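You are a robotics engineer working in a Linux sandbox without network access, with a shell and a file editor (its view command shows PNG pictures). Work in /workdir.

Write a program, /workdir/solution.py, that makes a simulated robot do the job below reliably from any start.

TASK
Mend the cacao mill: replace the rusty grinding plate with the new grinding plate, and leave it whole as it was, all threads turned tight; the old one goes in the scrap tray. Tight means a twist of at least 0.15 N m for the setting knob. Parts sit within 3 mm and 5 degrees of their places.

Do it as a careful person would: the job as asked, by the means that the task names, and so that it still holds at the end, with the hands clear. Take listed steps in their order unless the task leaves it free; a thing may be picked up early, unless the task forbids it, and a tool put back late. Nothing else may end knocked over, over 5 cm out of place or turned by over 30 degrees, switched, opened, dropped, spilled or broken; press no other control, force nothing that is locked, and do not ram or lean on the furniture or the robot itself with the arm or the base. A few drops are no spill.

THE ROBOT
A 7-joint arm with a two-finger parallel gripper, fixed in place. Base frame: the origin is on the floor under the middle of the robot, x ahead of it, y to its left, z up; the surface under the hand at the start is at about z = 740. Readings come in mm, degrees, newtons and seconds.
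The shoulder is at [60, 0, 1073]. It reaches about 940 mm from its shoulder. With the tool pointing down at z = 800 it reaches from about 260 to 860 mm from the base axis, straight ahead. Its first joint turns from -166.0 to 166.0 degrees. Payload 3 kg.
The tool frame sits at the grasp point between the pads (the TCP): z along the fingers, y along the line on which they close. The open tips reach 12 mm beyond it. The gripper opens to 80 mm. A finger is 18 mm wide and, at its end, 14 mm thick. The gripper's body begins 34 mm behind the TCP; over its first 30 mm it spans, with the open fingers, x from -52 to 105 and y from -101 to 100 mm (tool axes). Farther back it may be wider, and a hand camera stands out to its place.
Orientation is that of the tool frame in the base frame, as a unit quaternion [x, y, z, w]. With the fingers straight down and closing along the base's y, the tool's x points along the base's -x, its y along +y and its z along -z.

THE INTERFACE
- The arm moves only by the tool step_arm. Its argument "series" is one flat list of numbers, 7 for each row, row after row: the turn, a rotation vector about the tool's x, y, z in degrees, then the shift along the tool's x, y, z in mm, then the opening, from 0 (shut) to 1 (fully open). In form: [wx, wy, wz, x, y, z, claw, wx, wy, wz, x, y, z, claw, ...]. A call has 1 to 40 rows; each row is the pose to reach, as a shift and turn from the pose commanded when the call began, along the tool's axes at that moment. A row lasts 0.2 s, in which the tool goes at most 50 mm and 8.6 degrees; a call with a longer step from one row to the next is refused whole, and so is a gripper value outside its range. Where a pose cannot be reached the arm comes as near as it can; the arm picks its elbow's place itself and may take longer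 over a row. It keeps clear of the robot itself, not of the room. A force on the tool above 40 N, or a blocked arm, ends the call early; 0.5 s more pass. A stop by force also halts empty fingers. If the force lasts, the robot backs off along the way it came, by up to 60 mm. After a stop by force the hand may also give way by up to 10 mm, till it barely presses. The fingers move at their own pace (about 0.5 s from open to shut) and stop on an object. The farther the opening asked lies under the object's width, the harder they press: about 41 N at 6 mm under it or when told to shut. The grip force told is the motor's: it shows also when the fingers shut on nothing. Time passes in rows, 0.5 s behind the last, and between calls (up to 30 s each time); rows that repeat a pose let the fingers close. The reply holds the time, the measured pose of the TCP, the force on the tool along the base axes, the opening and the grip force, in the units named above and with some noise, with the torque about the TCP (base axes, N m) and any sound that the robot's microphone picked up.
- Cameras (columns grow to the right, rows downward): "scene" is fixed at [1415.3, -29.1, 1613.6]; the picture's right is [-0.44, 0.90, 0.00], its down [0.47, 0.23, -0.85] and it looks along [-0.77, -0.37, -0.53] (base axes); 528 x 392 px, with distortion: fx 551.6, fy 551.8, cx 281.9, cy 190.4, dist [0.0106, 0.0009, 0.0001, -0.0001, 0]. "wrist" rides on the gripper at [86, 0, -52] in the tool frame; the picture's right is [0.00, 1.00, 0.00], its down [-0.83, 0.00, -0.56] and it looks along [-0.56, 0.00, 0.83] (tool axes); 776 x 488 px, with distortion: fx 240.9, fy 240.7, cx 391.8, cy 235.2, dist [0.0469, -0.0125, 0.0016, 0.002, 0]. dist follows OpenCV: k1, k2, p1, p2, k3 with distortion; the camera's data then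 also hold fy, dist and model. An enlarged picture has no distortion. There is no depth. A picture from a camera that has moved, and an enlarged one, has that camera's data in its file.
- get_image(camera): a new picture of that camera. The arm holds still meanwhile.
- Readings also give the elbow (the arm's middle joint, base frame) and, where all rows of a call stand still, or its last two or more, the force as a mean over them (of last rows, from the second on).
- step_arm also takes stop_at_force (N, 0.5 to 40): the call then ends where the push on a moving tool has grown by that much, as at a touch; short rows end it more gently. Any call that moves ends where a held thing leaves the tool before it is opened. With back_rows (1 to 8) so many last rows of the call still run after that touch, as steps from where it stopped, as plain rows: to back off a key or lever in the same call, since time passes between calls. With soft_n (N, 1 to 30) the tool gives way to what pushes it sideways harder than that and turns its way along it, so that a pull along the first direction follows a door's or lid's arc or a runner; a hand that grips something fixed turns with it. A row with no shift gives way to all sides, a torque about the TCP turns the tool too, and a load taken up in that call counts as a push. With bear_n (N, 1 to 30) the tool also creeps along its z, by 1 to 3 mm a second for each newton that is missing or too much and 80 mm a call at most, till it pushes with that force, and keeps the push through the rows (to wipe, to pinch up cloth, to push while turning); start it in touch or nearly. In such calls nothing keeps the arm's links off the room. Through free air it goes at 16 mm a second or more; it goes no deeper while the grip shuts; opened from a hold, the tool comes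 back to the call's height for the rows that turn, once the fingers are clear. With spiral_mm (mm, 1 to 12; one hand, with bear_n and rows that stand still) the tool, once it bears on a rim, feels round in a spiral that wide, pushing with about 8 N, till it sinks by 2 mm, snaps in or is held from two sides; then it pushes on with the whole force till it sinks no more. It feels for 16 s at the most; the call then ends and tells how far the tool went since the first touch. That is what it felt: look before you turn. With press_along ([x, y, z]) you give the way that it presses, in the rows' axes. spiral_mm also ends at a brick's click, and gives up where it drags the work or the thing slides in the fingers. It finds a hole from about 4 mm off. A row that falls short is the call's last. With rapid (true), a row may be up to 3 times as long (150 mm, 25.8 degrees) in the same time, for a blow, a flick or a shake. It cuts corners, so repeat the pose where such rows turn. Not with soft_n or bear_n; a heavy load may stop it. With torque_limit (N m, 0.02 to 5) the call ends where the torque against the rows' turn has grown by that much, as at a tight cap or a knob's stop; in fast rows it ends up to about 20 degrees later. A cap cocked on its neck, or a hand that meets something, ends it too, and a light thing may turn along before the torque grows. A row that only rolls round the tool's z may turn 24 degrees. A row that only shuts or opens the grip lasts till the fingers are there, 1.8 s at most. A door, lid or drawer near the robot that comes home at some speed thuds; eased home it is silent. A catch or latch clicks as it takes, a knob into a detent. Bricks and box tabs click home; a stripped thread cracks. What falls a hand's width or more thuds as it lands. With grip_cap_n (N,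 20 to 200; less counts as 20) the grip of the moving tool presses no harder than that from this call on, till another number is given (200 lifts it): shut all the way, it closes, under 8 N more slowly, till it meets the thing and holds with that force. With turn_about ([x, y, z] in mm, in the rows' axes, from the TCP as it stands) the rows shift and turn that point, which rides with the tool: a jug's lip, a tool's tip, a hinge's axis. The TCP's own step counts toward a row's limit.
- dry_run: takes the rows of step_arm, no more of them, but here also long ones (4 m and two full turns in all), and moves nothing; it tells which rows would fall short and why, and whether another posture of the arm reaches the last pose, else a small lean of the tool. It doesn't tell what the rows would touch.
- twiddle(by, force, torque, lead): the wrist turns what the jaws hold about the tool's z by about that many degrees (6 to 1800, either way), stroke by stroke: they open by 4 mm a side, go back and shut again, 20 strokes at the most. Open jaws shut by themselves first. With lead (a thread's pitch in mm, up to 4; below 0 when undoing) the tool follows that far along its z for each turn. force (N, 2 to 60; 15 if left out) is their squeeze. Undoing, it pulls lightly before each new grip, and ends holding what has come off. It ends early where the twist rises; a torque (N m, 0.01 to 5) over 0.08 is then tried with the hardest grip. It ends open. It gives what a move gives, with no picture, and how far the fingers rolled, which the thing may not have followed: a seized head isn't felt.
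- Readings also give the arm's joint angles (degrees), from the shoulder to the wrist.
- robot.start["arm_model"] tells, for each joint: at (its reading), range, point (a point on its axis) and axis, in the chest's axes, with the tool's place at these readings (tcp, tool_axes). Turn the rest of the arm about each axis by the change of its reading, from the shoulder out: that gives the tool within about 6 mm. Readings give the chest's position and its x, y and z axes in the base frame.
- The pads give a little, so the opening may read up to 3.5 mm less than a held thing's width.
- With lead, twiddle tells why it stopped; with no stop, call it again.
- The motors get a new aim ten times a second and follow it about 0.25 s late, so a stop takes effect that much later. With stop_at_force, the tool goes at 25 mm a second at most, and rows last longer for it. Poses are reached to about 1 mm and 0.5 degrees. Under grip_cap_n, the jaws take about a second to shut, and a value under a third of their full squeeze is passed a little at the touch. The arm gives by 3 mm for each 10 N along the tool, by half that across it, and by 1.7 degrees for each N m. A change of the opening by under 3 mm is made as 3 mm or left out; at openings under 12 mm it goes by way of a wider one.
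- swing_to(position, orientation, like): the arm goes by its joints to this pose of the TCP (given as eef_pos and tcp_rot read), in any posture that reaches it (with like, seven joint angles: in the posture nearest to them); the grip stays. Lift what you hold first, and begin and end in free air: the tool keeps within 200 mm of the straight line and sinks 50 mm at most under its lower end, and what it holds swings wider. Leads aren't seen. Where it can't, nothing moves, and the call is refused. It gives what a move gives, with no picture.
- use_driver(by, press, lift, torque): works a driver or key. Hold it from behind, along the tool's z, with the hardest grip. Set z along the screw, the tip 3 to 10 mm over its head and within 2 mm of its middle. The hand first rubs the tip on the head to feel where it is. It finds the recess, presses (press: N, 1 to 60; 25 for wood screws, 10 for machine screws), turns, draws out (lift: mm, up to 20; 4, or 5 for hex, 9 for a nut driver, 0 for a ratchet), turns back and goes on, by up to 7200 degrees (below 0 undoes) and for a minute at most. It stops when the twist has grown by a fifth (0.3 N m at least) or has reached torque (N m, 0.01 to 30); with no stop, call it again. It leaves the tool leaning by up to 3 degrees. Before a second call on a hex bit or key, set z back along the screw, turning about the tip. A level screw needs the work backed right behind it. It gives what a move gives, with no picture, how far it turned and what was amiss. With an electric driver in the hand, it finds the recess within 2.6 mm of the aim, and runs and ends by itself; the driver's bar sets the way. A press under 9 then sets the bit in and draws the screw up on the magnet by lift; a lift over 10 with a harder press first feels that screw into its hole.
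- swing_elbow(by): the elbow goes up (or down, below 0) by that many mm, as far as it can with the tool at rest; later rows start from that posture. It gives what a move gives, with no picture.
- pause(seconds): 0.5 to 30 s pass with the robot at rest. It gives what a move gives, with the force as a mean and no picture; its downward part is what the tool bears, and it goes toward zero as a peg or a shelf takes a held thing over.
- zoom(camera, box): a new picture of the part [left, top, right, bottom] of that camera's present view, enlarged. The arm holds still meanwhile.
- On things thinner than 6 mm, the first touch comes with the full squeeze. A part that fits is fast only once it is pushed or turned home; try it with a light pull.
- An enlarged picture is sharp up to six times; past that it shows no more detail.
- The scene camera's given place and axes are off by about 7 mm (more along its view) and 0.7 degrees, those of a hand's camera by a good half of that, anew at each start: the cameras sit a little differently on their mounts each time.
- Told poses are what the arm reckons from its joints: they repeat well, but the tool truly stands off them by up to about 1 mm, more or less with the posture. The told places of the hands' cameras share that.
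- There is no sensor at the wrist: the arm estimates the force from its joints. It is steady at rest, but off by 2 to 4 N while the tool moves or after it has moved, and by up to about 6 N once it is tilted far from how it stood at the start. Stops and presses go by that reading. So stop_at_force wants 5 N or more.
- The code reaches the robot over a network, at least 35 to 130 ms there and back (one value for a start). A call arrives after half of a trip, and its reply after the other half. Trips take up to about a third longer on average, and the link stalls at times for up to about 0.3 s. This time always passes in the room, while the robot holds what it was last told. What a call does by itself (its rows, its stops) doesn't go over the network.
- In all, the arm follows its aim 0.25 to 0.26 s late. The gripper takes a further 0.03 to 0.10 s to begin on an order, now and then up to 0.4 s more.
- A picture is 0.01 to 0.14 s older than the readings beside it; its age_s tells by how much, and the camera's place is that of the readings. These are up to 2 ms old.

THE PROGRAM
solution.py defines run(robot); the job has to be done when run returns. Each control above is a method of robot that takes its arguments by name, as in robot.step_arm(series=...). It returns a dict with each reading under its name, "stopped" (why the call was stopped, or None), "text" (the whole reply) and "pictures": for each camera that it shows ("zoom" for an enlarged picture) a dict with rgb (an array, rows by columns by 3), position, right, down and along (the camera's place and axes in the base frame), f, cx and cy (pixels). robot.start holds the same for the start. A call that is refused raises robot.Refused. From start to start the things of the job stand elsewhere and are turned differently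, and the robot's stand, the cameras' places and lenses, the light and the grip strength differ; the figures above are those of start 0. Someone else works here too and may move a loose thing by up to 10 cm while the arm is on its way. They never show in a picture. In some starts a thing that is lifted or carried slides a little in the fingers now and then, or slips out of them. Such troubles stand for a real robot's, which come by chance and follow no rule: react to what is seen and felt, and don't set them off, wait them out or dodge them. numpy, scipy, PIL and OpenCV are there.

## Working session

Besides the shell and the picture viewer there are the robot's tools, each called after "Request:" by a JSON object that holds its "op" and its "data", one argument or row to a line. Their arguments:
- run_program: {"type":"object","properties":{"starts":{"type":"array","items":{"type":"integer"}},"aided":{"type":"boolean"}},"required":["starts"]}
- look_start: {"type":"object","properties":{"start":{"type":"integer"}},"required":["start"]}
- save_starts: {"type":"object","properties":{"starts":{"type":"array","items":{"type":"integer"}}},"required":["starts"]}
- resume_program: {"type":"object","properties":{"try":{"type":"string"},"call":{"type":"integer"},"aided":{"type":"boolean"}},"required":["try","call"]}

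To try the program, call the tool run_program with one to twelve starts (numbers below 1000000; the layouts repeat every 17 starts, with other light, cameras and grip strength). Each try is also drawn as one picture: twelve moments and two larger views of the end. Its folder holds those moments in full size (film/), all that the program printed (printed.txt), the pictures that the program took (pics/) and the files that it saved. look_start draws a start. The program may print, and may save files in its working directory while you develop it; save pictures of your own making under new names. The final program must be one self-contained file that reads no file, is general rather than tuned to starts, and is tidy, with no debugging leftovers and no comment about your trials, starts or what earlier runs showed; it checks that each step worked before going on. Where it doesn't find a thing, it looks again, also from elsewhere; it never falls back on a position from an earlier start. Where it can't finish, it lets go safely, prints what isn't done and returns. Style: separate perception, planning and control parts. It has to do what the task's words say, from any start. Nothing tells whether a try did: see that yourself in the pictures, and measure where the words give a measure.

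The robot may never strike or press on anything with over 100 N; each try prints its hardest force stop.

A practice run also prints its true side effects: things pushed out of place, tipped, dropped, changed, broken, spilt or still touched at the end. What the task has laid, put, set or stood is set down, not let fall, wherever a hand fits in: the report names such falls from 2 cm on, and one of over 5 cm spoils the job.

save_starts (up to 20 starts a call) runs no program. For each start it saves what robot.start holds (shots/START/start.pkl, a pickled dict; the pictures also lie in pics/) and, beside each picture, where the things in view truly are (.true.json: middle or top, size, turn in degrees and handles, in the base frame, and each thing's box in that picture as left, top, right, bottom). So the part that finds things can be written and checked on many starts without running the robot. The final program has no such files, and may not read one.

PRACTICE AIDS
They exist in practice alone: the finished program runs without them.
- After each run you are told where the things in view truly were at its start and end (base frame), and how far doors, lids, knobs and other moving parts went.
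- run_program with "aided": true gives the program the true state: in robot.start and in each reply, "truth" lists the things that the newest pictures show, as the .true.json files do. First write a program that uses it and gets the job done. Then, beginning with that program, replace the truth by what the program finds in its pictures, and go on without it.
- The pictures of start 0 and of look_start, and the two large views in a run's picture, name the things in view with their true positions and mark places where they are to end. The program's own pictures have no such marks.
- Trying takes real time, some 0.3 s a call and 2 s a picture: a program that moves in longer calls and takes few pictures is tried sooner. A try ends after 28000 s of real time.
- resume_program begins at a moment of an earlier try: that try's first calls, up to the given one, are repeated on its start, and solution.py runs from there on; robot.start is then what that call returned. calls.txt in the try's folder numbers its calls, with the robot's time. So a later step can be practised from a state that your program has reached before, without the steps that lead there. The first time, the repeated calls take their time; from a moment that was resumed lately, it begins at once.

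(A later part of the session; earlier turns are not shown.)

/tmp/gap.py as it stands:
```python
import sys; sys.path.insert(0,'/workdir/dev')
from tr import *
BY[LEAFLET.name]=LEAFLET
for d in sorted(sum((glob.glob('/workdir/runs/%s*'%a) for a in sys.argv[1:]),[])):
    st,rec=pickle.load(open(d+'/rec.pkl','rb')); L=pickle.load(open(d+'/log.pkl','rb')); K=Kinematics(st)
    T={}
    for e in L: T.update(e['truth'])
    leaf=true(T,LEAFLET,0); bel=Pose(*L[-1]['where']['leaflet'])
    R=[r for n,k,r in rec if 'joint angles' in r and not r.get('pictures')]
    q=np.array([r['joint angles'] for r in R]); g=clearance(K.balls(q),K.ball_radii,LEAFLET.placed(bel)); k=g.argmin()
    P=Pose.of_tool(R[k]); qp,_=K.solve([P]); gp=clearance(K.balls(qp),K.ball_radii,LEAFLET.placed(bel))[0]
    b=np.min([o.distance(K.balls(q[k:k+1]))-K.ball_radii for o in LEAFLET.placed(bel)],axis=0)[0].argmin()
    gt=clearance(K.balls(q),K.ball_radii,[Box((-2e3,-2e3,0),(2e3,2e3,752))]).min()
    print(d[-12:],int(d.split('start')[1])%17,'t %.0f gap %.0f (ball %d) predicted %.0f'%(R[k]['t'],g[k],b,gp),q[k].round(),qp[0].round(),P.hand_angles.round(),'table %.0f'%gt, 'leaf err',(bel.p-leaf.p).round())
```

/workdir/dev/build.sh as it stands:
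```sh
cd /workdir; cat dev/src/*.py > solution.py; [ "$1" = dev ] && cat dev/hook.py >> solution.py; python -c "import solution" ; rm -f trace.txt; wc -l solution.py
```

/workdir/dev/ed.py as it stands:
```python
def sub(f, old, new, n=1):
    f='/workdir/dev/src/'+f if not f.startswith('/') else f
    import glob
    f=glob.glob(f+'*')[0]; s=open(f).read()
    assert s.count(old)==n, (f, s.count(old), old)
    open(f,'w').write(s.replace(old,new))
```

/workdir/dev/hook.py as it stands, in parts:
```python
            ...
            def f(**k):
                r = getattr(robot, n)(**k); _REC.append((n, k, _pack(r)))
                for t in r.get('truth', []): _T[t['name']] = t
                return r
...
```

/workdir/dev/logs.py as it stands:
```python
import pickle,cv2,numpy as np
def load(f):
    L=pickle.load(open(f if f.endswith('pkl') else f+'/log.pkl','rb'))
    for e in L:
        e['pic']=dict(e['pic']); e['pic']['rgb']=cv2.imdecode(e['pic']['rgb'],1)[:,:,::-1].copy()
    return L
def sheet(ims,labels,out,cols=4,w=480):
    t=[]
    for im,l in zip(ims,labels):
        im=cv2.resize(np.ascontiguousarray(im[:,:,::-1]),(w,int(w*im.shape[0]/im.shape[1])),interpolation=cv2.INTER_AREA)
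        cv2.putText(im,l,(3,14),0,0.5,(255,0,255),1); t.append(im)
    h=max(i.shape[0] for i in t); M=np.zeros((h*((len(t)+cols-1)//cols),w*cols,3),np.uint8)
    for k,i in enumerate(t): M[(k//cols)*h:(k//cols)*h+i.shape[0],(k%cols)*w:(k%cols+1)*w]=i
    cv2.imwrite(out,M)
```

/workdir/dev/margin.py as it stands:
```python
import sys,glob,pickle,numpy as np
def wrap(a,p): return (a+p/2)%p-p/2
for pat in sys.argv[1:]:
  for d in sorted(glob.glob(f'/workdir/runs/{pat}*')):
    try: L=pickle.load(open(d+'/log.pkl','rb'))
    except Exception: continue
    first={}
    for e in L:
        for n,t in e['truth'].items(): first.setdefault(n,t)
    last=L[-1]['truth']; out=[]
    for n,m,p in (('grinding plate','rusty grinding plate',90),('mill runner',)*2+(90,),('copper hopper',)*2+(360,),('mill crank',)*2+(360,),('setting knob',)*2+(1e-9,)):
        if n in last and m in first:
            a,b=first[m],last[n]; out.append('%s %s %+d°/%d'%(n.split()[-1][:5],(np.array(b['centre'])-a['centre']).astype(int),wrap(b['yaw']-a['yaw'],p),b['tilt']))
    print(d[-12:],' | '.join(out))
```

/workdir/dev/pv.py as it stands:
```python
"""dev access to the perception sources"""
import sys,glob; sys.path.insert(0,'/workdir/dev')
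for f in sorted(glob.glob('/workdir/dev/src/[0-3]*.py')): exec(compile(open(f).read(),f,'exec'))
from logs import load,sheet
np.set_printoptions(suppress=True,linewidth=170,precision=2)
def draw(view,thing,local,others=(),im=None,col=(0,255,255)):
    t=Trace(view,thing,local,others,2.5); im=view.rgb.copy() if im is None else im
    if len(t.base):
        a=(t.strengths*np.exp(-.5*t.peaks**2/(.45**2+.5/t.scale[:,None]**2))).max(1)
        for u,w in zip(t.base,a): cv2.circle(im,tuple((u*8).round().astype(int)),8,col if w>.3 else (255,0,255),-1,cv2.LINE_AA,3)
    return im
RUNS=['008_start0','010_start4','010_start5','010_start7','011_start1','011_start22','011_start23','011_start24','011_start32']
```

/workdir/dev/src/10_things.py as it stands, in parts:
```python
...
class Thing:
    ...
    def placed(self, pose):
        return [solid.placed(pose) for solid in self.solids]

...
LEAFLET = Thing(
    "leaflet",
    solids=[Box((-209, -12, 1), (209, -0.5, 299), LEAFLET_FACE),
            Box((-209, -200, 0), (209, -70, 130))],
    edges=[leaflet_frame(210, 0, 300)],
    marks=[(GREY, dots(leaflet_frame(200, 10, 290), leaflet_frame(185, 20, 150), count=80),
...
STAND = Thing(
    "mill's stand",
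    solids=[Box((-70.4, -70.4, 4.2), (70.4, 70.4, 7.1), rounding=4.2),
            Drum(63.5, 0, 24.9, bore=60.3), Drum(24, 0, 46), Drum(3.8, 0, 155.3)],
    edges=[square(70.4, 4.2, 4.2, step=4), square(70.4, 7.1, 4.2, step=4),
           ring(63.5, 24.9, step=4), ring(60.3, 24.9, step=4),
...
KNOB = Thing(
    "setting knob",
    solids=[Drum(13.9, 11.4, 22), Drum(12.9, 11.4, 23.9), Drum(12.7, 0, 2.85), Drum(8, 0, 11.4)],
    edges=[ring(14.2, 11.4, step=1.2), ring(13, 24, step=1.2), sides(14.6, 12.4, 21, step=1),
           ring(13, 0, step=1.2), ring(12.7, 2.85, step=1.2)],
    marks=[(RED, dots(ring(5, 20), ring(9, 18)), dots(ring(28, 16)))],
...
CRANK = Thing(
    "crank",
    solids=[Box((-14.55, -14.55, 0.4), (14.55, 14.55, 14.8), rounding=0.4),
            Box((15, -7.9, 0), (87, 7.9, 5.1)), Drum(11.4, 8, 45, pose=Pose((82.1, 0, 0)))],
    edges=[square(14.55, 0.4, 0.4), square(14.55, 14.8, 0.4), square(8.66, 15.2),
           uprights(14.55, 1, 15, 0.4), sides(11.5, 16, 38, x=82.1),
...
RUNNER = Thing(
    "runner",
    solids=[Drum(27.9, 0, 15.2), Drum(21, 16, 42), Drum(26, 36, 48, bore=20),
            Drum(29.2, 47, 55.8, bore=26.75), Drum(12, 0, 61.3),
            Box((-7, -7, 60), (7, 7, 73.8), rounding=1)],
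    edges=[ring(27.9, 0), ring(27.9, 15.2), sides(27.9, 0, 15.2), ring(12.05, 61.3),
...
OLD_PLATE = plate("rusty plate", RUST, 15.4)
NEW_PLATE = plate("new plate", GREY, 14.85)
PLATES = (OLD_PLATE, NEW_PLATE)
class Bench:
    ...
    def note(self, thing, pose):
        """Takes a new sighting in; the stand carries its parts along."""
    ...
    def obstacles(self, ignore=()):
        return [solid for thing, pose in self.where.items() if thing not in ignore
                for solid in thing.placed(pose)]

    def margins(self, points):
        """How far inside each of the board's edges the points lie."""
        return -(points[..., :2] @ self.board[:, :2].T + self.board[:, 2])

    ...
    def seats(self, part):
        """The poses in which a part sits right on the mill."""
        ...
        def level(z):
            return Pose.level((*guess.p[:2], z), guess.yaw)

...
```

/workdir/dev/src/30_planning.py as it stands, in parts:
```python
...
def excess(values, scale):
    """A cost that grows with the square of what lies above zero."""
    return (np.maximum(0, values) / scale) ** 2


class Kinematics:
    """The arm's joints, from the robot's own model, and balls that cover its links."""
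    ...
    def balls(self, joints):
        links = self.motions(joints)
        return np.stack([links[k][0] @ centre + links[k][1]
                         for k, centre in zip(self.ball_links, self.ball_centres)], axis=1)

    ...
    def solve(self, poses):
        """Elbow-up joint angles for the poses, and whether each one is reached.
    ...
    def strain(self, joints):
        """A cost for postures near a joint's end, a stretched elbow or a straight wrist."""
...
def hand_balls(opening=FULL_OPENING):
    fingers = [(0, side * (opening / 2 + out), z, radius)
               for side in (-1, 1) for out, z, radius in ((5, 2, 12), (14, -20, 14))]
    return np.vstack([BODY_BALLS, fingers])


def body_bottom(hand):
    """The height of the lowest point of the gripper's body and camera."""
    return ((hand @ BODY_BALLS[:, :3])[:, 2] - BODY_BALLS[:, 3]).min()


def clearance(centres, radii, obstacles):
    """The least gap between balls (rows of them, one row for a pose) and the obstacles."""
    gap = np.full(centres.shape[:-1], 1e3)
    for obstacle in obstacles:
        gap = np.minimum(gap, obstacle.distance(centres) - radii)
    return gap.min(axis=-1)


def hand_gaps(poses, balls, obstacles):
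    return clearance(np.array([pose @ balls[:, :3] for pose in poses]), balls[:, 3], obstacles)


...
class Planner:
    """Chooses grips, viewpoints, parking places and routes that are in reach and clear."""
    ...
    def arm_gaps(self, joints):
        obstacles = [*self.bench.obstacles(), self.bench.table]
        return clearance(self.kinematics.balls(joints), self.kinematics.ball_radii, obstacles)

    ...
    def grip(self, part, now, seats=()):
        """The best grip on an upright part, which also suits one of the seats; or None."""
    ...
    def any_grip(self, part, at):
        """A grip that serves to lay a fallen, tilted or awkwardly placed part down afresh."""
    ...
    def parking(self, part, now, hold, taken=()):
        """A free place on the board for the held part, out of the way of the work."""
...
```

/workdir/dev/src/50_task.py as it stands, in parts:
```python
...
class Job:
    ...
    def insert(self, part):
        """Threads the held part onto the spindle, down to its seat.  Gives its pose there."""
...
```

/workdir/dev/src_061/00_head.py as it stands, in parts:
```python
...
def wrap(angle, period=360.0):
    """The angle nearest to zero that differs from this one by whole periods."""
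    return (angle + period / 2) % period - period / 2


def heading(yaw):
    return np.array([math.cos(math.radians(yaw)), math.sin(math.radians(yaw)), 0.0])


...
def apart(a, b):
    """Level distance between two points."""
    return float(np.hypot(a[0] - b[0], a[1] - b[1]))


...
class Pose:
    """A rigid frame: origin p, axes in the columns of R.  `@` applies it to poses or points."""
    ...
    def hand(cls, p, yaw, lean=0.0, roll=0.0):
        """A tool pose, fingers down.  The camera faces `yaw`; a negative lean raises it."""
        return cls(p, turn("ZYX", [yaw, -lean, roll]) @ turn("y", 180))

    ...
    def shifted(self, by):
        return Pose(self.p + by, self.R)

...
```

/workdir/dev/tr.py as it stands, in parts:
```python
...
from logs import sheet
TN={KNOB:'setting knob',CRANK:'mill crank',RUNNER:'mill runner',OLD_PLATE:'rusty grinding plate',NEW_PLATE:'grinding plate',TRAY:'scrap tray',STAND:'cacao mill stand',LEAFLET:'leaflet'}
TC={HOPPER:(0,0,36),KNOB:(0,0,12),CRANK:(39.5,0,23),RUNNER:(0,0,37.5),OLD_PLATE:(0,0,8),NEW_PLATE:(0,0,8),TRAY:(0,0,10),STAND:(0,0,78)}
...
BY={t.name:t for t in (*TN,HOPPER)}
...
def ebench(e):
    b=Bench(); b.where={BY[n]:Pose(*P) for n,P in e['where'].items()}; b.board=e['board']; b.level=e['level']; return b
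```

```bash
cd /workdir; grep -n -A42 'FETCH rusty' runs/062_start460/trace.txt | grep -v twiddle | cut -c1-220 | head -70; echo; grep -h 'ELBOW\|leant\|!!\|TROUBLE' runs/062*/trace.txt | cut -c1-200
```

```text
70: 403.6 FETCH rusty plate
71- 408.2   at [782.4  95.3 938.5] [ 90. -42.  -0.] q [ 35.  53. -29.  67. -18.  76. -69.] gap 115
72- 408.2   measure rusty plate err [-1.3  0.4 -0.4] yaw -0.0 tilt 0/0 sup 0.92 #42
73- 414.0   feel True [ 0.4 -0.3  0.5] [-0.4 -1.2  2.3]
74- 419.1   measure rusty plate err [-0.8  0.9 -0.6] yaw 0.1 tilt 0/0 sup 0.89 #43
75- 426.0   shut 55.5 [1.  0.  1.1]
76- 430.5   held rusty plate err [ 0.1 -0.2 -0.9] yaw 0.2 tilt 0/0 ('slid', array([1.4, 0. , 0.2]), 0.0) sup 0.83 #44
77- 430.5 PARK 
78- 435.3   at [821.6 235.4 813.9] [135. -42.  -0.] q [ 38.  63. -23.  70. -31.  41. -84.] gap 57
79- 435.3   held rusty plate err [ 0.3 -0.5  0. ] yaw 0.0 tilt 0/0 ('slid', array([ 0.1,  0. , -0.1]), 0.1) sup 0.88 #46
80- 440.7   feel False [ 0.4  0.  15.4] [-1.3 -0.4 -3. ]
81- 443.9   measure rusty plate err [-1.2  0.6 -0.4] yaw -0.2 tilt 0/0 sup 0.88 #47
82- 443.9 TROUBLE ('the rusty plate needs a new grip to reach the tray',)
83- 443.9 BACK_OFF 
84: 447.1 FETCH rusty plate
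85- 458.6   ELBOW from [822.1 235.6 811.8] [ 42.  66. -34.  68.  22.  41.  44.] gap 68
86- 459.8   ELBOW up [822.1 235.5 812.1] [ 35.  62. -22.  69.   5.  39.  52.] None gap 83
87- 459.8   at [822.1 235.5 812.1] [-30.  20.  -0.] q [ 35.  62. -22.  69.   5.  39.  52.] gap 83
88- 459.8   measure rusty plate NONE true [895.0, 260.0, 760.0] yaw 125.0 tilt 0 sup 0.03 #48
89- 461.6 FIND rusty plate
90- 461.6   measure rusty plate err [ 0.6 -0.1 -0.3] yaw 0.5 tilt 0/0 sup 0.78 #50
91- 461.6 TROUBLE ('no clear way to take the rusty plate',)
92- 461.6 BACK_OFF 
93: 467.5 FETCH rusty plate
94- 467.5 TROUBLE ('no clear way to take the rusty plate',)
95- 467.5 BACK_OFF 
96: 472.3 FETCH rusty plate
97- 472.3 TROUBLE ('no clear way to take the rusty plate',)
98- 472.3 BACK_OFF 
99: 477.1 FETCH rusty plate
100- 477.1 TROUBLE ('no clear way to take the rusty plate',)
101- 477.1 BACK_OFF 
102: 482.0 FETCH rusty plate
103- 482.0 TROUBLE ('no clear way to take the rusty plate',)
104- 482.0 BACK_OFF 
105: 486.9 FETCH rusty plate
106- 486.9 TROUBLE ('no clear way to take the rusty plate',)
107- 486.9 BACK_OFF 
108: 491.8 FETCH rusty plate
109- 491.8 TROUBLE ('no clear way to take the rusty plate',)
110- 491.8 BACK_OFF 
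111- 496.7 TROUBLE ('too many setbacks',)
112- 496.7 BACK_OFF 
113- 499.1 END 57.067034121

 454.0 TROUBLE ('the rusty plate needs a new grip to reach the tray',)
 461.5   ELBOW from [823.7 236.4 813.4] [ 12.  64.  14.  60. -38.  54. -95.] gap 67
 462.4   ELBOW up [823.7 236.4 813.5] [ 12.  64.  14.  60. -38.  53. -95.] None gap 67
 480.7   ELBOW from [807.8 375.6 816.5] [  10.   70.   30.   58.  -42.   41. -155.] gap 26
 482.0   ELBOW up [807.9 375.5 816.5] [  19.   66.   12.   59.  -21.   37. -163.] None gap 57
 385.7   ELBOW from [518.7 646.2 818.5] [ 58.  65.   8.  58. -56.  64. -69.] gap 58
 386.6   ELBOW up [518.9 646.1 818.8] [ 58.  65.   8.  58. -56.  64. -69.] None gap 58
 318.5   ELBOW from [702.2 435.7 818.1] [  16.   66.   32.   58.  -33.   64. -171.] gap 47
 319.9   ELBOW up [702.3 435.5 818.8] [  28.   62.   11.   60.  -12.   60. -179.] None gap 79
 443.9 TROUBLE ('the rusty plate needs a new grip to reach the tray',)
 458.6   ELBOW from [822.1 235.6 811.8] [ 42.  66. -34.  68.  22.  41.  44.] gap 68
 459.8   ELBOW up [822.1 235.5 812.1] [ 35.  62. -22.  69.   5.  39.  52.] None gap 83
 461.6 TROUBLE ('no clear way to take the rusty plate',)
 467.5 TROUBLE ('no clear way to take the rusty plate',)
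 472.3 TROUBLE ('no clear way to take the rusty plate',)
 477.1 TROUBLE ('no clear way to take the rusty plate',)
 482.0 TROUBLE ('no clear way to take the rusty plate',)
 486.9 TROUBLE ('no clear way to take the rusty plate',)
 491.8 TROUBLE ('no clear way to take the rusty plate',)
 496.7 TROUBLE ('too many setbacks',)
 397.5   ELBOW from [519.  647.5 818.1] [ 58.  66.   7.  57. -56.  64. -70.] gap 55
 398.4   ELBOW up [519.1 647.6 817.7] [ 58.  66.   7.  57. -56.  64. -70.] None gap 55
  37.1   ELBOW from [730.6 276.4 875.2] [ 55.  60. -37.  70.  -7.  68. -71.] gap 48
  38.4   ELBOW up [730.3 276.9 875.3] [ 47.  56. -24.  70. -20.  70. -65.] None gap 60
 438.1 TROUBLE ('the rusty plate needs a new grip to reach the tray',)
 445.5   ELBOW from [821.7 234.6 812.2] [ 12.  63.  14.  62. -38.  53. -95.] gap 72
 446.5   ELBOW up [821.7 234.7 812.4] [ 12.  63.  14.  62. -38.  53. -95.] None gap 72
 464.9   ELBOW from [805.9 374.4 816.2] [  10.   69.   30.   59.  -43.   41. -154.] gap 30
 466.2   ELBOW up [806.1 374.5 815.4] [  20.   65.   11.   61.  -19.   36. -163.] None gap 62
 512.7   ELBOW from [762.1 234.9 814.1] [ 44.  57. -24.  79. -30.  49. -71.] gap 36
 513.8   ELBOW up [762.1 234.9 814.1] [ 39.  56. -17.  78. -37.  51. -68.] None gap 41
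```

View /workdir/runs/062_start460/film.png

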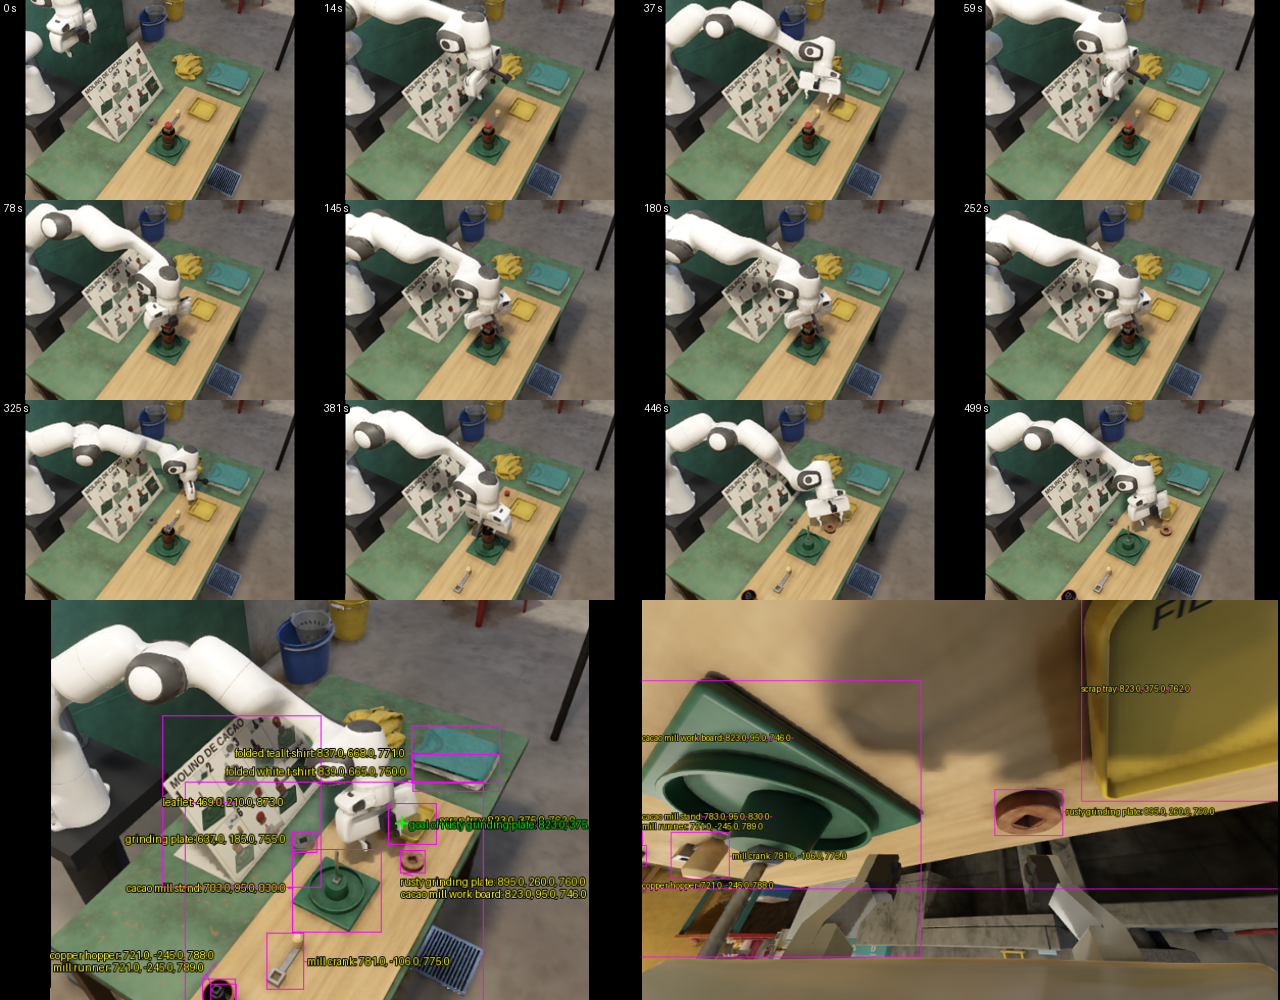

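```bash
cd /workdir; cat > /tmp/f460.py <<'E'
import sys,time; sys.path.insert(0,'/workdir/dev')
from tr import *
BY[LEAFLET.name]=LEAFLET
np.set_printoptions(suppress=True,precision=0,linewidth=200)
d=glob.glob('/workdir/runs/062*460')[0]
st,rec=pickle.load(open(d+'/rec.pkl','rb')); L=pickle.load(open(d+'/log.pkl','rb')); K=Kinematics(st)
e=L[-1]; b=ebench(e); pl=Planner(K,b); at=Pose.level((895,260,752),0); b.note(OLD_PLATE,at)
print(b.margins(at.p), b.board)
rows=[]
for yaw in range(0,360,15):
    for lean in range(-60,61,5):
        h=Pose.hand(at@(0,0,15),yaw,lean); rows.append((yaw,lean,h))
H=[r[2] for r in rows]; q,ok=K.solve(H); B=K.balls(q)
gl=clearance(B,K.ball_radii,LEAFLET.placed(b.where[LEAFLET])); ga=pl.arm_gaps(q); gh=hand_gaps(H,hand_balls(70),b.obstacles((OLD_PLATE,))); s=K.strain(q)
for k in np.argsort(-np.where(ok&np.isfinite(s),ga,-1e3))[:25]: print(rows[k][:2],q[k],'leaf %.0f arm %.0f hand %.0f strain %.1f body %.0f'%(gl[k],ga[k],gh[k],s[k],body_bottom(H[k])-752))
E
python /tmp/f460.py
```

```text
[238. 561. 233.  91.] [[  -1.   -0.  660.]
 [   0.   -1. -310.]
 [  -0.    1. -485.]
 [   1.    0. -988.]]
(0, 45) [ 25.  81. -17.  50. -18.   9.  45.] leaf 8 arm 8 hand -2 strain 5.1 body -24
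(180, -45) [  25.   81.  -17.   50.  -18.    9. -135.] leaf 8 arm 8 hand -2 strain 5.1 body 11
(345, 50) [ 28.  82. -22.  45. -39.  21.  80.] leaf 6 arm 6 hand 1 strain 3.1 body -34
(165, -50) [  28.   82.  -22.   45.  -39.   21. -100.] leaf 6 arm 6 hand 1 strain 3.1 body 5
(0, 40) [ 23.  80. -11.  48. -16.  16.  39.] leaf 5 arm 5 hand -1 strain 3.3 body -15
(180, -40) [  23.   80.  -11.   48.  -16.   16. -142.] leaf 5 arm 5 hand -1 strain 3.3 body 17
(345, 45) [ 26.  82. -17.  43. -33.  24.  70.] leaf 2 arm 2 hand 3 strain 3.0 body -24
(165, -45) [  26.   82.  -17.   43.  -33.   24. -110.] leaf 2 arm 2 hand 3 strain 3.0 body 11
(345, 55) [ 30.  83. -27.  46. -45.  18.  90.] leaf 1 arm 1 hand -0 strain 3.4 body -44
(165, -55) [ 30.  83. -27.  46. -45.  18. -90.] leaf 1 arm 1 hand -0 strain 3.4 body -1
(0, 50) [ 29.  83. -26.  51. -16.   3.  52.] leaf -1 arm -1 hand -3 strain 7.5 body -34
(180, -50) [  29.   83.  -26.   51.  -16.    3. -128.] leaf -1 arm -1 hand -3 strain 7.5 body 5
(15, 40) [18. 79. -2. 50. -2. 10.  5.] leaf -2 arm -2 hand 2 strain 4.7 body -15
(195, -40) [  18.   79.   -2.   50.   -2.   10. -175.] leaf -3 arm -3 hand 2 strain 4.7 body 17
(15, 45) [19. 80. -3. 52. -2.  3.  6.] leaf -4 arm -4 hand 2 strain 7.8 body -24
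(195, -45) [  19.   80.   -3.   52.   -2.    3. -174.] leaf -4 arm -4 hand 2 strain 7.8 body 11
(0, 35) [ 21.  81.  -7.  43. -13.  23.  33.] leaf -5 arm -5 hand 0 strain 2.7 body -5
(180, -35) [  21.   81.   -7.   43.  -13.   23. -147.] leaf -5 arm -5 hand 0 strain 2.7 body 23
(15, 35) [18. 80. -1. 47. -2. 19.  5.] leaf -6 arm -6 hand 3 strain 2.8 body -5
(345, 60) [ 33.  84. -33.  46. -51.  18. 101.] leaf -6 arm -6 hand -2 strain 3.8 body -53
(195, -35) [  18.   80.   -1.   46.   -2.   19. -175.] leaf -6 arm -6 hand 3 strain 2.9 body 23
(165, -60) [ 33.  84. -33.  45. -51.  17. -79.] leaf -6 arm -6 hand -2 strain 3.8 body -7
(345, 40) [ 24.  83. -12.  39. -27.  29.  61.] leaf -9 arm -9 hand 5 strain 3.5 body -15
(165, -40) [  24.   83.  -12.   39.  -27.   29. -119.] leaf -10 arm -10 hand 5 strain 3.5 body 17
(15, 50) [20. 82. -5. 52. -1. -4.  7.] leaf -10 arm -10 hand 1 strain 7.7 body -34
```

```bash
cd /workdir; cat > /tmp/mv.py <<'E'
import sys; sys.path.insert(0,'/workdir/dev')
from tr import *
np.set_printoptions(suppress=True,precision=0,linewidth=200)
for d in sorted(sum((glob.glob('/workdir/runs/%s*'%a) for a in ('04','05','06')),[])):
    try: st,rec=pickle.load(open(d+'/rec.pkl','rb'))
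    except Exception: continue
    last={}; out=[]; sh=Kinematics(st).shoulder if 'arm_model' in st else np.array([60,0,0]); grip={}
    for n,k,r in [('',{},st)]+rec:
        if r.get('opening',80)<60 and r.get('finger_force',0)>5 and 'eef_pos' in r:
            for nm in list(last):
                if np.linalg.norm(last[nm][0]-r['eef_pos'])<70: del last[nm]
        for t in r.get('truth',[]):
            nm=t['name']
            if 'centre' not in t or nm not in TN.values(): continue
            c=np.array(t['centre'],float); held=r.get('finger_force',0)>5 and np.linalg.norm(c-r['eef_pos'])<80 if 'eef_pos' in r else False
            if nm in last and not held and apart(c,last[nm][0])>15 and abs(c[2]-last[nm][0][2])<10: out.append('%s t%d %s->%s d%d reach %d->%d'%(nm,r.get('t',0),last[nm][0],c,apart(c,last[nm][0]),apart(last[nm][0],sh),apart(c,sh)))
            if held: last.pop(nm,None)
            else: last[nm]=(c,)
    print(d[14:],int(d.split('start')[1])%17,out)
E
python /tmp/mv.py | cut -c1-260
```

```text
054_start410 2 []
054_start411 3 []
054_start412 4 ['setting knob t588 [775. 313. 764.]->[733. 259. 764.] d68 reach 780->721']
054_start413 5 []
054_start414 6 []
054_start415 7 []
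054_start416 8 []
054_start417 9 []
054_start418 10 []
054_start419 11 ['grinding plate t431 [ 469. -568.  760.]->[ 543. -507.  760.] d95 reach 699->700']
054_start420 12 ['setting knob t602 [-189.  722.  764.]->[-127.  671.  764.] d80 reach 763->696']
054_start421 13 []
055_start115 13 ['scrap tray t377 [ 415. -580.  762.]->[ 422. -605.  760.] d25 reach 679->704']
056_start115 13 ['scrap tray t377 [ 415. -580.  762.]->[ 429. -623.  759.] d45 reach 679->723']
057_start115 13 []
058_start115 13 []
059_start115 13 ['scrap tray t412 [ 415. -580.  762.]->[ 373. -616.  759.] d55 reach 680->691']
060_start115 13 []
061_start422 14 []
061_start423 15 []
061_start424 16 []
061_start425 0 []
061_start426 1 []
061_start427 2 []
061_start428 3 ['setting knob t571 [773. 311. 764.]->[732. 234. 764.] d87 reach 777->711']
061_start429 4 []
061_start430 5 []
061_start431 6 []
061_start432 7 []
061_start433 8 []
062_start434 9 []
062_start435 10 []
062_start436 11 []
062_start437 12 []
062_start438 13 ['grinding plate t435 [ 438. -428.  760.]->[ 359. -383.  760.] d90 reach 570->485']
062_start439 14 []
062_start440 15 ['setting knob t582 [ 585. -326.  764.]->[ 528. -320.  764.] d57 reach 617->566']
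062_start443 1 []
062_start448 6 []
062_start460 1 ['rusty grinding plate t458 [823. 235. 760.]->[895. 260. 760.] d76 reach 798->874']
062_start465 6 []
062_start477 1 []
```

```bash
cd /workdir; nproc; cat > dev/parktest.py <<'E'
"""for each layout: where the parts are parked, and how often they could be taken if they lay up to 100 mm off"""
import sys,time; sys.path.insert(0,'/workdir/dev')
from tr import *
from multiprocessing import Pool
BY[LEAFLET.name]=LEAFLET
np.set_printoptions(suppress=True,precision=0,linewidth=200)
def fails(pl,part,place):
    b=pl.bench; bad=n=0; pl2=pl
    for r in (60,95):
        for a in range(0,360,30):
            at=place.shifted(r*heading(a)); feet=np.array([at@(x,y,5) for x,y,_ in part.footprint]); rad=np.array([f[2] for f in part.footprint])
            if clearance(feet[None],rad,b.obstacles())[0]<10 or (b.margins(feet).min(-1)-rad).min()<0: continue
            n+=1; b.where[part]=at
            try:
                if part is OLD_PLATE: pl.any_grip(NEW_PLATE if 0 else PL,at) if b.where.update({PL:b.where.pop(part)}) is None else 0
                elif pl.grip(part,Pose.hand(at.p,0),b.seats(part)) is None: pl.any_grip(part,at)
            except NoWay: bad+=1
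            b.where.pop(part,None); b.where.pop(PL,None)
    return '%d/%d'%(bad,n)
PL=replace(OLD_PLATE,name='x'); PLATES=(*PLATES,PL)
import pv; pv.PLATES=PLATES
def one(d):
    lay=int(d.split('start')[1])%17
    st,rec=pickle.load(open(d+'/rec.pkl','rb')); L=pickle.load(open(d+'/log.pkl','rb')); K=Kinematics(st); out='%2d'%lay; parked={}
    for part in (KNOB,CRANK,RUNNER,OLD_PLATE):
        e=[e for e in L if e['held'] and e['held'][0]==part.name][0]; b=ebench(e); b.where.update(parked); pl=Planner(K,b)
        b.crank_turn=wrap(e['truth']['mill crank']['yaw']-b.where[STAND].yaw) if part is KNOB else ct; ct=b.crank_turn
        now=Pose(e['p'],e['R']); hold=Pose(*e['held'][1:])
        try: p=pl.parking(part,now,hold)
        except Trouble as t: out+=' | '+str(t); continue
        parked[part]=p; out+=' | %s %s r%d '%(part.name[-6:],p.p[:2],apart(p.p,K.shoulder))
        for q in (OLD_PLATE,RUNNER,CRANK):
            if part is KNOB or 0: pass
        out+=fails(pl,part,p)
    return out
D={}
for d in sorted(glob.glob('/workdir/runs/054*')+glob.glob('/workdir/runs/061*')+glob.glob('/workdir/runs/062*')): D[int(d.split('start')[1])%17]=d
want=[int(a) for a in sys.argv[1:]] or sorted(D)
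for o in Pool(4).imap(one,[D[k] for k in want]): print(o,flush=True)
E
time OMP_NUM_THREADS=1 python dev/parktest.py
```

```text
2
 0 | g knob [ 725. -328.] r741 0/15 | crank [ 505. -328.] r552 0/3 | runner [ 745. -408.] r797 1/12 |  plate [ 605. -328.] r635 0/3
 1 | g knob [703. 314.] r715 0/9 | crank [ 783. -146.] r737 0/21 | runner [ 723. -226.] r700 0/6 |  plate [823. 234.] r798 3/9
 2 | g knob [525. 469.] r660 0/18 | crank [445. 569.] r686 0/16 | runner [445. 389.] r547 0/14 |  plate [325. 509.] r573 0/12
 3 | g knob [773. 312.] r778 0/15 | crank [633. 172.] r598 0/8 | runner [693. 252.] r681 0/0 |  plate [473.  32.] r414 0/4
 4 | g knob [774. 313.] r779 0/15 | crank [614. 153.] r574 0/10 | runner [534. -67.] r478 0/16 |  plate [674. 213.] r649 0/4
 5 | g knob [358. 715.] r774 0/12 | crank [378. 555.] r639 0/3 | runner [378. 635.] r710 0/0 |  plate [538. 515.] r702 0/3
 6 | g knob [778. 267.] r766 0/15 | crank [638. 547.] r795 1/7 | runner [838. 187.] r800 2/12 |  plate [578. 467.] r697 0/3
 7 | g knob [204. 679.] r694 0/18 | crank [324. 639.] r691 0/13 | runner [284. 739.] r772 0/16 |  plate [504. 379.] r583 0/10
 8 | g knob [-10. 733.] r736 0/22 | crank [-30. 633.] r639 0/9 | runner [-110.  753.] r772 0/15 |  plate [150. 453.] r461 0/10
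 9 | g knob [773. 313.] r778 0/15 | crank [633. 173.] r598 0/8 | runner [693. 253.] r681 0/0 |  plate [673.  53.] r615 0/6
10 | g knob [657. 466.] r757 0/22 | crank [577. 406.] r657 0/8 | runner [597. 566.] r780 0/19 |  plate [597.  26.] r537 0/18
11 | g knob [ 585. -328.] r619 0/14 | crank [ 565. -408.] r649 0/5 | runner [ 805. -328.] r814 0/10 |  plate [ 665. -308.] r679 0/2
12 | g knob [-192.  721.] r763 0/17 | crank [-32. 561.] r568 0/8 | runner [-132.  661.] r688 0/3 |  plate [-112.  801.] r819 8/14
13 | g knob [ 725. -328.] r741 0/15 | crank [ 485. -328.] r536 0/9 | runner [ 285. -448.] r501 0/13 |  plate [ 765. -428.] r824 3/14
14 | g knob [759. 297.] r759 0/17 | crank [599. 137.] r555 0/8 | runner [699. 237.] r681 0/3 |  plate [659. -23.] r599 0/9
15 | g knob [ 586. -325.] r618 0/14 | crank [ 746. -325.] r758 0/6 | runner [ 546. -385.] r619 0/2 |  plate [ 826. -305.] r824 3/9
16 | g knob [769. 258.] r754 0/12 | crank [669. 138.] r624 0/10 | runner [729. 198.] r697 0/0 |  plate [709.  18.] r649 0/2
real	1m24.830s
user	2m40.892s
sys	0m5.642s
```

```bash
cd /workdir; cat > /tmp/e2.py <<'E'
import sys; sys.path.insert(0,'/workdir/dev')
from ed import sub
sub('30','''costs = excess(70 - gap, 25) + excess(50 - edge, 20)
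''','''costs = excess(70 - gap, 25) + excess(50 - edge, 20) + excess(reach - 730, 30)
''')
E
python /tmp/e2.py; time OMP_NUM_THREADS=1 python dev/parktest.py
```

```text
 0 | g knob [ 725. -328.] r741 0/15 | crank [ 505. -328.] r552 0/3 | runner [ 645. -328.] r670 0/2 |  plate [ 405. -308.] r462 0/2
 1 | g knob [703. 314.] r715 0/9 | crank [ 763. -146.] r717 0/20 | runner [ 723. -246.] r706 0/5 |  plate [783. 234.] r759 0/6
 2 | g knob [525. 469.] r660 0/18 | crank [445. 569.] r686 0/16 | runner [445. 389.] r547 0/14 |  plate [325. 509.] r573 0/12
 3 | g knob [733. 292.] r733 0/12 | crank [633. 172.] r598 0/8 | runner [693. 232.] r674 0/0 |  plate [473.  32.] r414 0/4
 4 | g knob [734. 293.] r734 0/12 | crank [614. 153.] r574 0/10 | runner [534. -67.] r478 0/16 |  plate [674. 213.] r649 0/0
 5 | g knob [378. 535.] r622 0/13 | crank [458. 515.] r651 0/5 | runner [378. 615.] r692 0/3 |  plate [358. 715.] r774 0/5
 6 | g knob [758. 247.] r740 0/12 | crank [558. 487.] r696 0/6 | runner [818. 187.] r780 0/11 |  plate [398. 607.] r694 0/0
 7 | g knob [204. 679.] r694 0/18 | crank [324. 639.] r691 0/13 | runner [504. 399.] r597 0/9 |  plate [404. 459.] r573 0/5
 8 | g knob [-10. 713.] r716 0/20 | crank [-10. 613.] r617 0/8 | runner [-110.  733.] r752 0/14 |  plate [170. 473.] r485 0/10
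 9 | g knob [733. 293.] r734 0/12 | crank [633. 173.] r598 0/8 | runner [693. 233.] r674 0/0 |  plate [673.  53.] r615 0/6
10 | g knob [597. 446.] r697 0/18 | crank [637.  26.] r577 0/10 | runner [577. 546.] r751 0/12 |  plate [757. -14.] r696 0/8
11 | g knob [ 585. -328.] r619 0/14 | crank [ 565. -408.] r649 0/5 | runner [ 665. -328.] r688 0/3 |  plate [ 765. -328.] r777 0/5
12 | g knob [-172.  701.] r738 0/15 | crank [-32. 561.] r568 0/8 | runner [-112.  621.] r644 0/0 |  plate [-172.  781.] r814 3/15
13 | g knob [ 725. -328.] r741 0/15 | crank [ 485. -328.] r536 0/9 | runner [ 285. -448.] r501 0/13 |  plate [ 585. -328.] r618 0/2
14 | g knob [739. 277.] r733 0/15 | crank [599. 137.] r555 0/8 | runner [659. 217.] r636 0/0 |  plate [659. -23.] r599 0/9
15 | g knob [ 586. -325.] r618 0/14 | crank [ 746. -305.] r750 0/6 | runner [ 546. -385.] r619 0/2 |  plate [ 366. -305.] r431 0/2
16 | g knob [709. 198.] r678 0/10 | crank [649.  78.] r594 0/8 | runner [769. 258.] r754 0/5 |  plate [549.  38.] r490 0/3
real	1m2.633s
user	1m58.061s
sys	0m4.280s
```

```bash
cd /workdir; sed -i 's/excess(reach - 730, 30)/excess(reach - 765, 14)/' dev/src/30_planning.py; time OMP_NUM_THREADS=1 python dev/parktest.py
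```

```text
 0 | g knob [ 725. -328.] r741 0/15 | crank [ 505. -328.] r552 0/3 | runner [ 645. -328.] r670 0/2 |  plate [ 405. -308.] r462 0/2
 1 | g knob [703. 314.] r715 0/9 | crank [ 783. -146.] r737 0/21 | runner [ 723. -226.] r700 0/6 |  plate [803. 234.] r778 0/6
 2 | g knob [525. 469.] r660 0/18 | crank [445. 569.] r686 0/16 | runner [445. 389.] r547 0/14 |  plate [325. 509.] r573 0/12
 3 | g knob [753. 312.] r759 0/14 | crank [633. 172.] r598 0/8 | runner [693. 232.] r674 0/0 |  plate [473.  32.] r414 0/4
 4 | g knob [754. 313.] r760 0/14 | crank [614. 153.] r574 0/10 | runner [534. -67.] r478 0/16 |  plate [674. 213.] r649 0/3
 5 | g knob [378. 535.] r622 0/13 | crank [458. 515.] r651 0/5 | runner [378. 615.] r692 0/3 |  plate [358. 715.] r774 0/5
 6 | g knob [778. 267.] r766 0/15 | crank [558. 487.] r696 0/6 | runner [818. 187.] r780 0/9 |  plate [398. 607.] r694 0/0
 7 | g knob [204. 679.] r694 0/18 | crank [324. 639.] r691 0/13 | runner [284. 739.] r772 0/16 |  plate [504. 379.] r583 0/10
 8 | g knob [-10. 733.] r736 0/22 | crank [-30. 633.] r639 0/9 | runner [-110.  733.] r752 0/13 |  plate [150. 453.] r461 0/10
 9 | g knob [753. 313.] r760 0/14 | crank [633. 173.] r598 0/8 | runner [693. 233.] r674 0/0 |  plate [673.  53.] r615 0/6
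10 | g knob [657. 466.] r757 0/22 | crank [577. 406.] r657 0/8 | runner [597. 546.] r765 0/15 |  plate [597.  26.] r537 0/18
11 | g knob [ 585. -328.] r619 0/14 | crank [ 565. -408.] r649 0/5 | runner [ 665. -328.] r688 0/3 |  plate [ 765. -328.] r777 0/5
12 | g knob [-192.  721.] r763 0/17 | crank [-32. 561.] r568 0/8 | runner [-132.  661.] r688 0/3 |  plate [268. 561.] r598 0/4
13 | g knob [ 725. -328.] r741 0/15 | crank [ 485. -328.] r536 0/9 | runner [ 285. -448.] r501 0/13 |  plate [ 585. -328.] r618 0/2
14 | g knob [759. 297.] r759 0/17 | crank [599. 137.] r555 0/8 | runner [699. 237.] r681 0/3 |  plate [659. -23.] r599 0/9
15 | g knob [ 586. -325.] r618 0/14 | crank [ 746. -325.] r758 0/6 | runner [ 546. -385.] r619 0/2 |  plate [ 366. -305.] r431 0/2
16 | g knob [769. 258.] r754 0/12 | crank [669. 138.] r624 0/10 | runner [729. 198.] r697 0/0 |  plate [709.  18.] r649 0/2
real	1m15.035s
user	2m21.359s
sys	0m5.055s
```

```bash
cd /workdir; python /tmp/gap.py 062 | cut -c1-200; python dev/margin.py 062 | tail -30 | cut -c1-220; sh dev/build.sh dev
```

```text
062_start434 9 t 422 gap 76 (ball 16) predicted 76 [ -9.  48. -10.  85.  38.  81.  32.] [-22.  48.   6.  86.  27.  77.  37.] [-67. -42.  -0.] table 73 leaf err [ 2. -1.  2.]
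062_start435 10 t 387 gap 223 (ball 16) predicted 223 [ 8. 54. -7. 84. 63. 55. 55.] [-9. 55. 16. 86. 43. 45. 62.] [-95. -42.   0.] table 74 leaf err [5. 4. 2.]
062_start436 11 t 16 gap 96 (ball 16) predicted 96 [-68.  50.  16.  79.  34.  56.  71.] [-65.  49.  10.  78.  39.  58.  69.] [-150.  -40.    0.] table 73 leaf err [-2. -3.  1.]
062_start437 12 t 417 gap 208 (ball 16) predicted 209 [ 76.  40.  13. 108. -40.  70. -20.] [ 94.  40.  -7. 109. -28.  65. -28.] [135. -42.   0.] table 73 leaf err [ 1. -1.  1.]
062_start438 13 t 435 gap 203 (ball 18) predicted 202 [-35.  53. -18.  78.  11.  94.  -8.] [-48.  51.  -0.  78.  -0.  93.  -1.] [-47. -42.   0.] table 73 leaf err [-1. -4.  1.]
062_start439 14 t 459 gap 36 (ball 18) predicted 35 [-10.  57.  -3.  77.  30.  82.  29.] [-16.  57.   6.  77.  23.  80.  32.] [-55. -42.  -0.] table 73 leaf err [ 1. -2.  2.]
062_start440 15 t 400 gap 71 (ball 18) predicted 71 [-40.  55. -22.  83.  34.  88.  11.] [-60.  52.   4.  85.  16.  82.  21.] [-85. -42.   0.] table 73 leaf err [-2. -2.  3.]
062_start443 1 t 534 gap 23 (ball 14) predicted 29 [ 41.  62. -21.  75. -32.  49. -68.] [ 36.  61. -14.  74. -40.  51. -65.] [121. -42.  -0.] table 73 leaf err [0. 1. 2.]
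062_start448 6 t 395 gap 24 (ball 0) predicted 53 [ 59.  72.   7.  53. -56.  63. -68.] [ 69.  72. -12.  54. -37.  57. -73.] [160. -42.   0.] table 72 leaf err [-1. -1.  1.]
062_start460 1 t 439 gap 39 (ball 14) predicted 45 [ 38.  69. -24.  66. -29.  39. -82.] [ 33.  68. -16.  65. -40.  42. -78.] [135. -42.  -0.] table 71 leaf err [-1.  1.  1.]
062_start465 6 t 402 gap 23 (ball 0) predicted 50 [ 59.  72.   6.  53. -56.  63. -69.] [ 69.  72. -12.  54. -37.  57. -74.] [160. -42.   0.] table 71 leaf err [-3.  1.  2.]
062_start477 1 t 522 gap 25 (ball 14) predicted 28 [ 38.  61. -17.  76. -37.  49. -66.] [ 36.  61. -14.  75. -40.  50. -65.] [122. -42.  -0.] table 72 leaf err [-0.  0.  1.]
062_start434 plate [1 0 0] +0°/0 | runne [0 0 0] +2°/0 | hoppe [1 1 0] +1°/0 | crank [0 1 1] +0°/0 | knob [ 0  0 -1] +0°/0
062_start435 plate [0 0 0] +0°/0 | runne [-1 -1  0] +2°/0 | hoppe [1 0 0] +2°/0 | crank [0 0 1] +0°/0 | knob [ 0  0 -1] +0°/0
062_start436 plate [0 0 0] -1°/0 | runne [0 1 0] +1°/0 | hoppe [-1  1  0] +1°/0 | crank [1 1 1] -1°/0 | knob [ 0  0 -1] +0°/0
062_start437 plate [ 0 -1  0] -1°/0 | runne [ 1 -1  0] +2°/0 | hoppe [ 0 -1  0] +1°/0 | crank [-1  1  1] -1°/0 | knob [ 0 -1 -1] +0°/0
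062_start438 plate [0 0 0] +0°/0 | runne [0 0 0] +2°/0 | hoppe [0 0 0] +2°/0 | crank [1 0 1] +0°/0 | knob [ 0  0 -1] +0°/0
062_start439 plate [1 0 0] +0°/0 | runne [1 0 0] +1°/0 | hoppe [1 0 0] +1°/0 | crank [1 1 1] -1°/0 | knob [ 0  0 -1] +0°/0
062_start440 plate [0 1 0] +0°/0 | runne [0 1 0] +1°/0 | hoppe [0 1 0] +1°/0 | crank [1 2 1] -1°/0 | knob [-1  0 -1] +0°/0
062_start443 plate [0 0 0] +0°/0 | runne [0 0 0] +2°/0 | hoppe [0 0 0] +2°/0 | crank [ 0 -1  1] +0°/0 | knob [ 0  0 -1] +0°/0
062_start448 plate [0 0 0] +0°/0 | runne [0 1 0] +1°/0 | hoppe [0 0 0] +2°/0 | crank [1 0 1] +0°/0 | knob [ 0  0 -1] +0°/0
062_start460 plate [-146   90  -51] -44°/15 | runne [ -62 -340  -62] +0°/0 | hoppe [ -62 -340  -62] +0°/0 | crank [  -2 -241 -123] +0°/0 | knob [ -81  340 -141] +0°/0
062_start465 plate [ 0 -1  0] +0°/0 | runne [-1 -1  0] +2°/0 | hoppe [-1 -1  0] +2°/0 | crank [ 0 -1  1] +0°/0 | knob [ 0 -1 -1] +0°/0
062_start477 plate [-1  1  0] +0°/0 | runne [0 1 0] +1°/0 | hoppe [-1  1  0] +1°/0 | crank [0 0 1] -1°/0 | knob [ 0  0 -1] +0°/0
2299 solution.py
```

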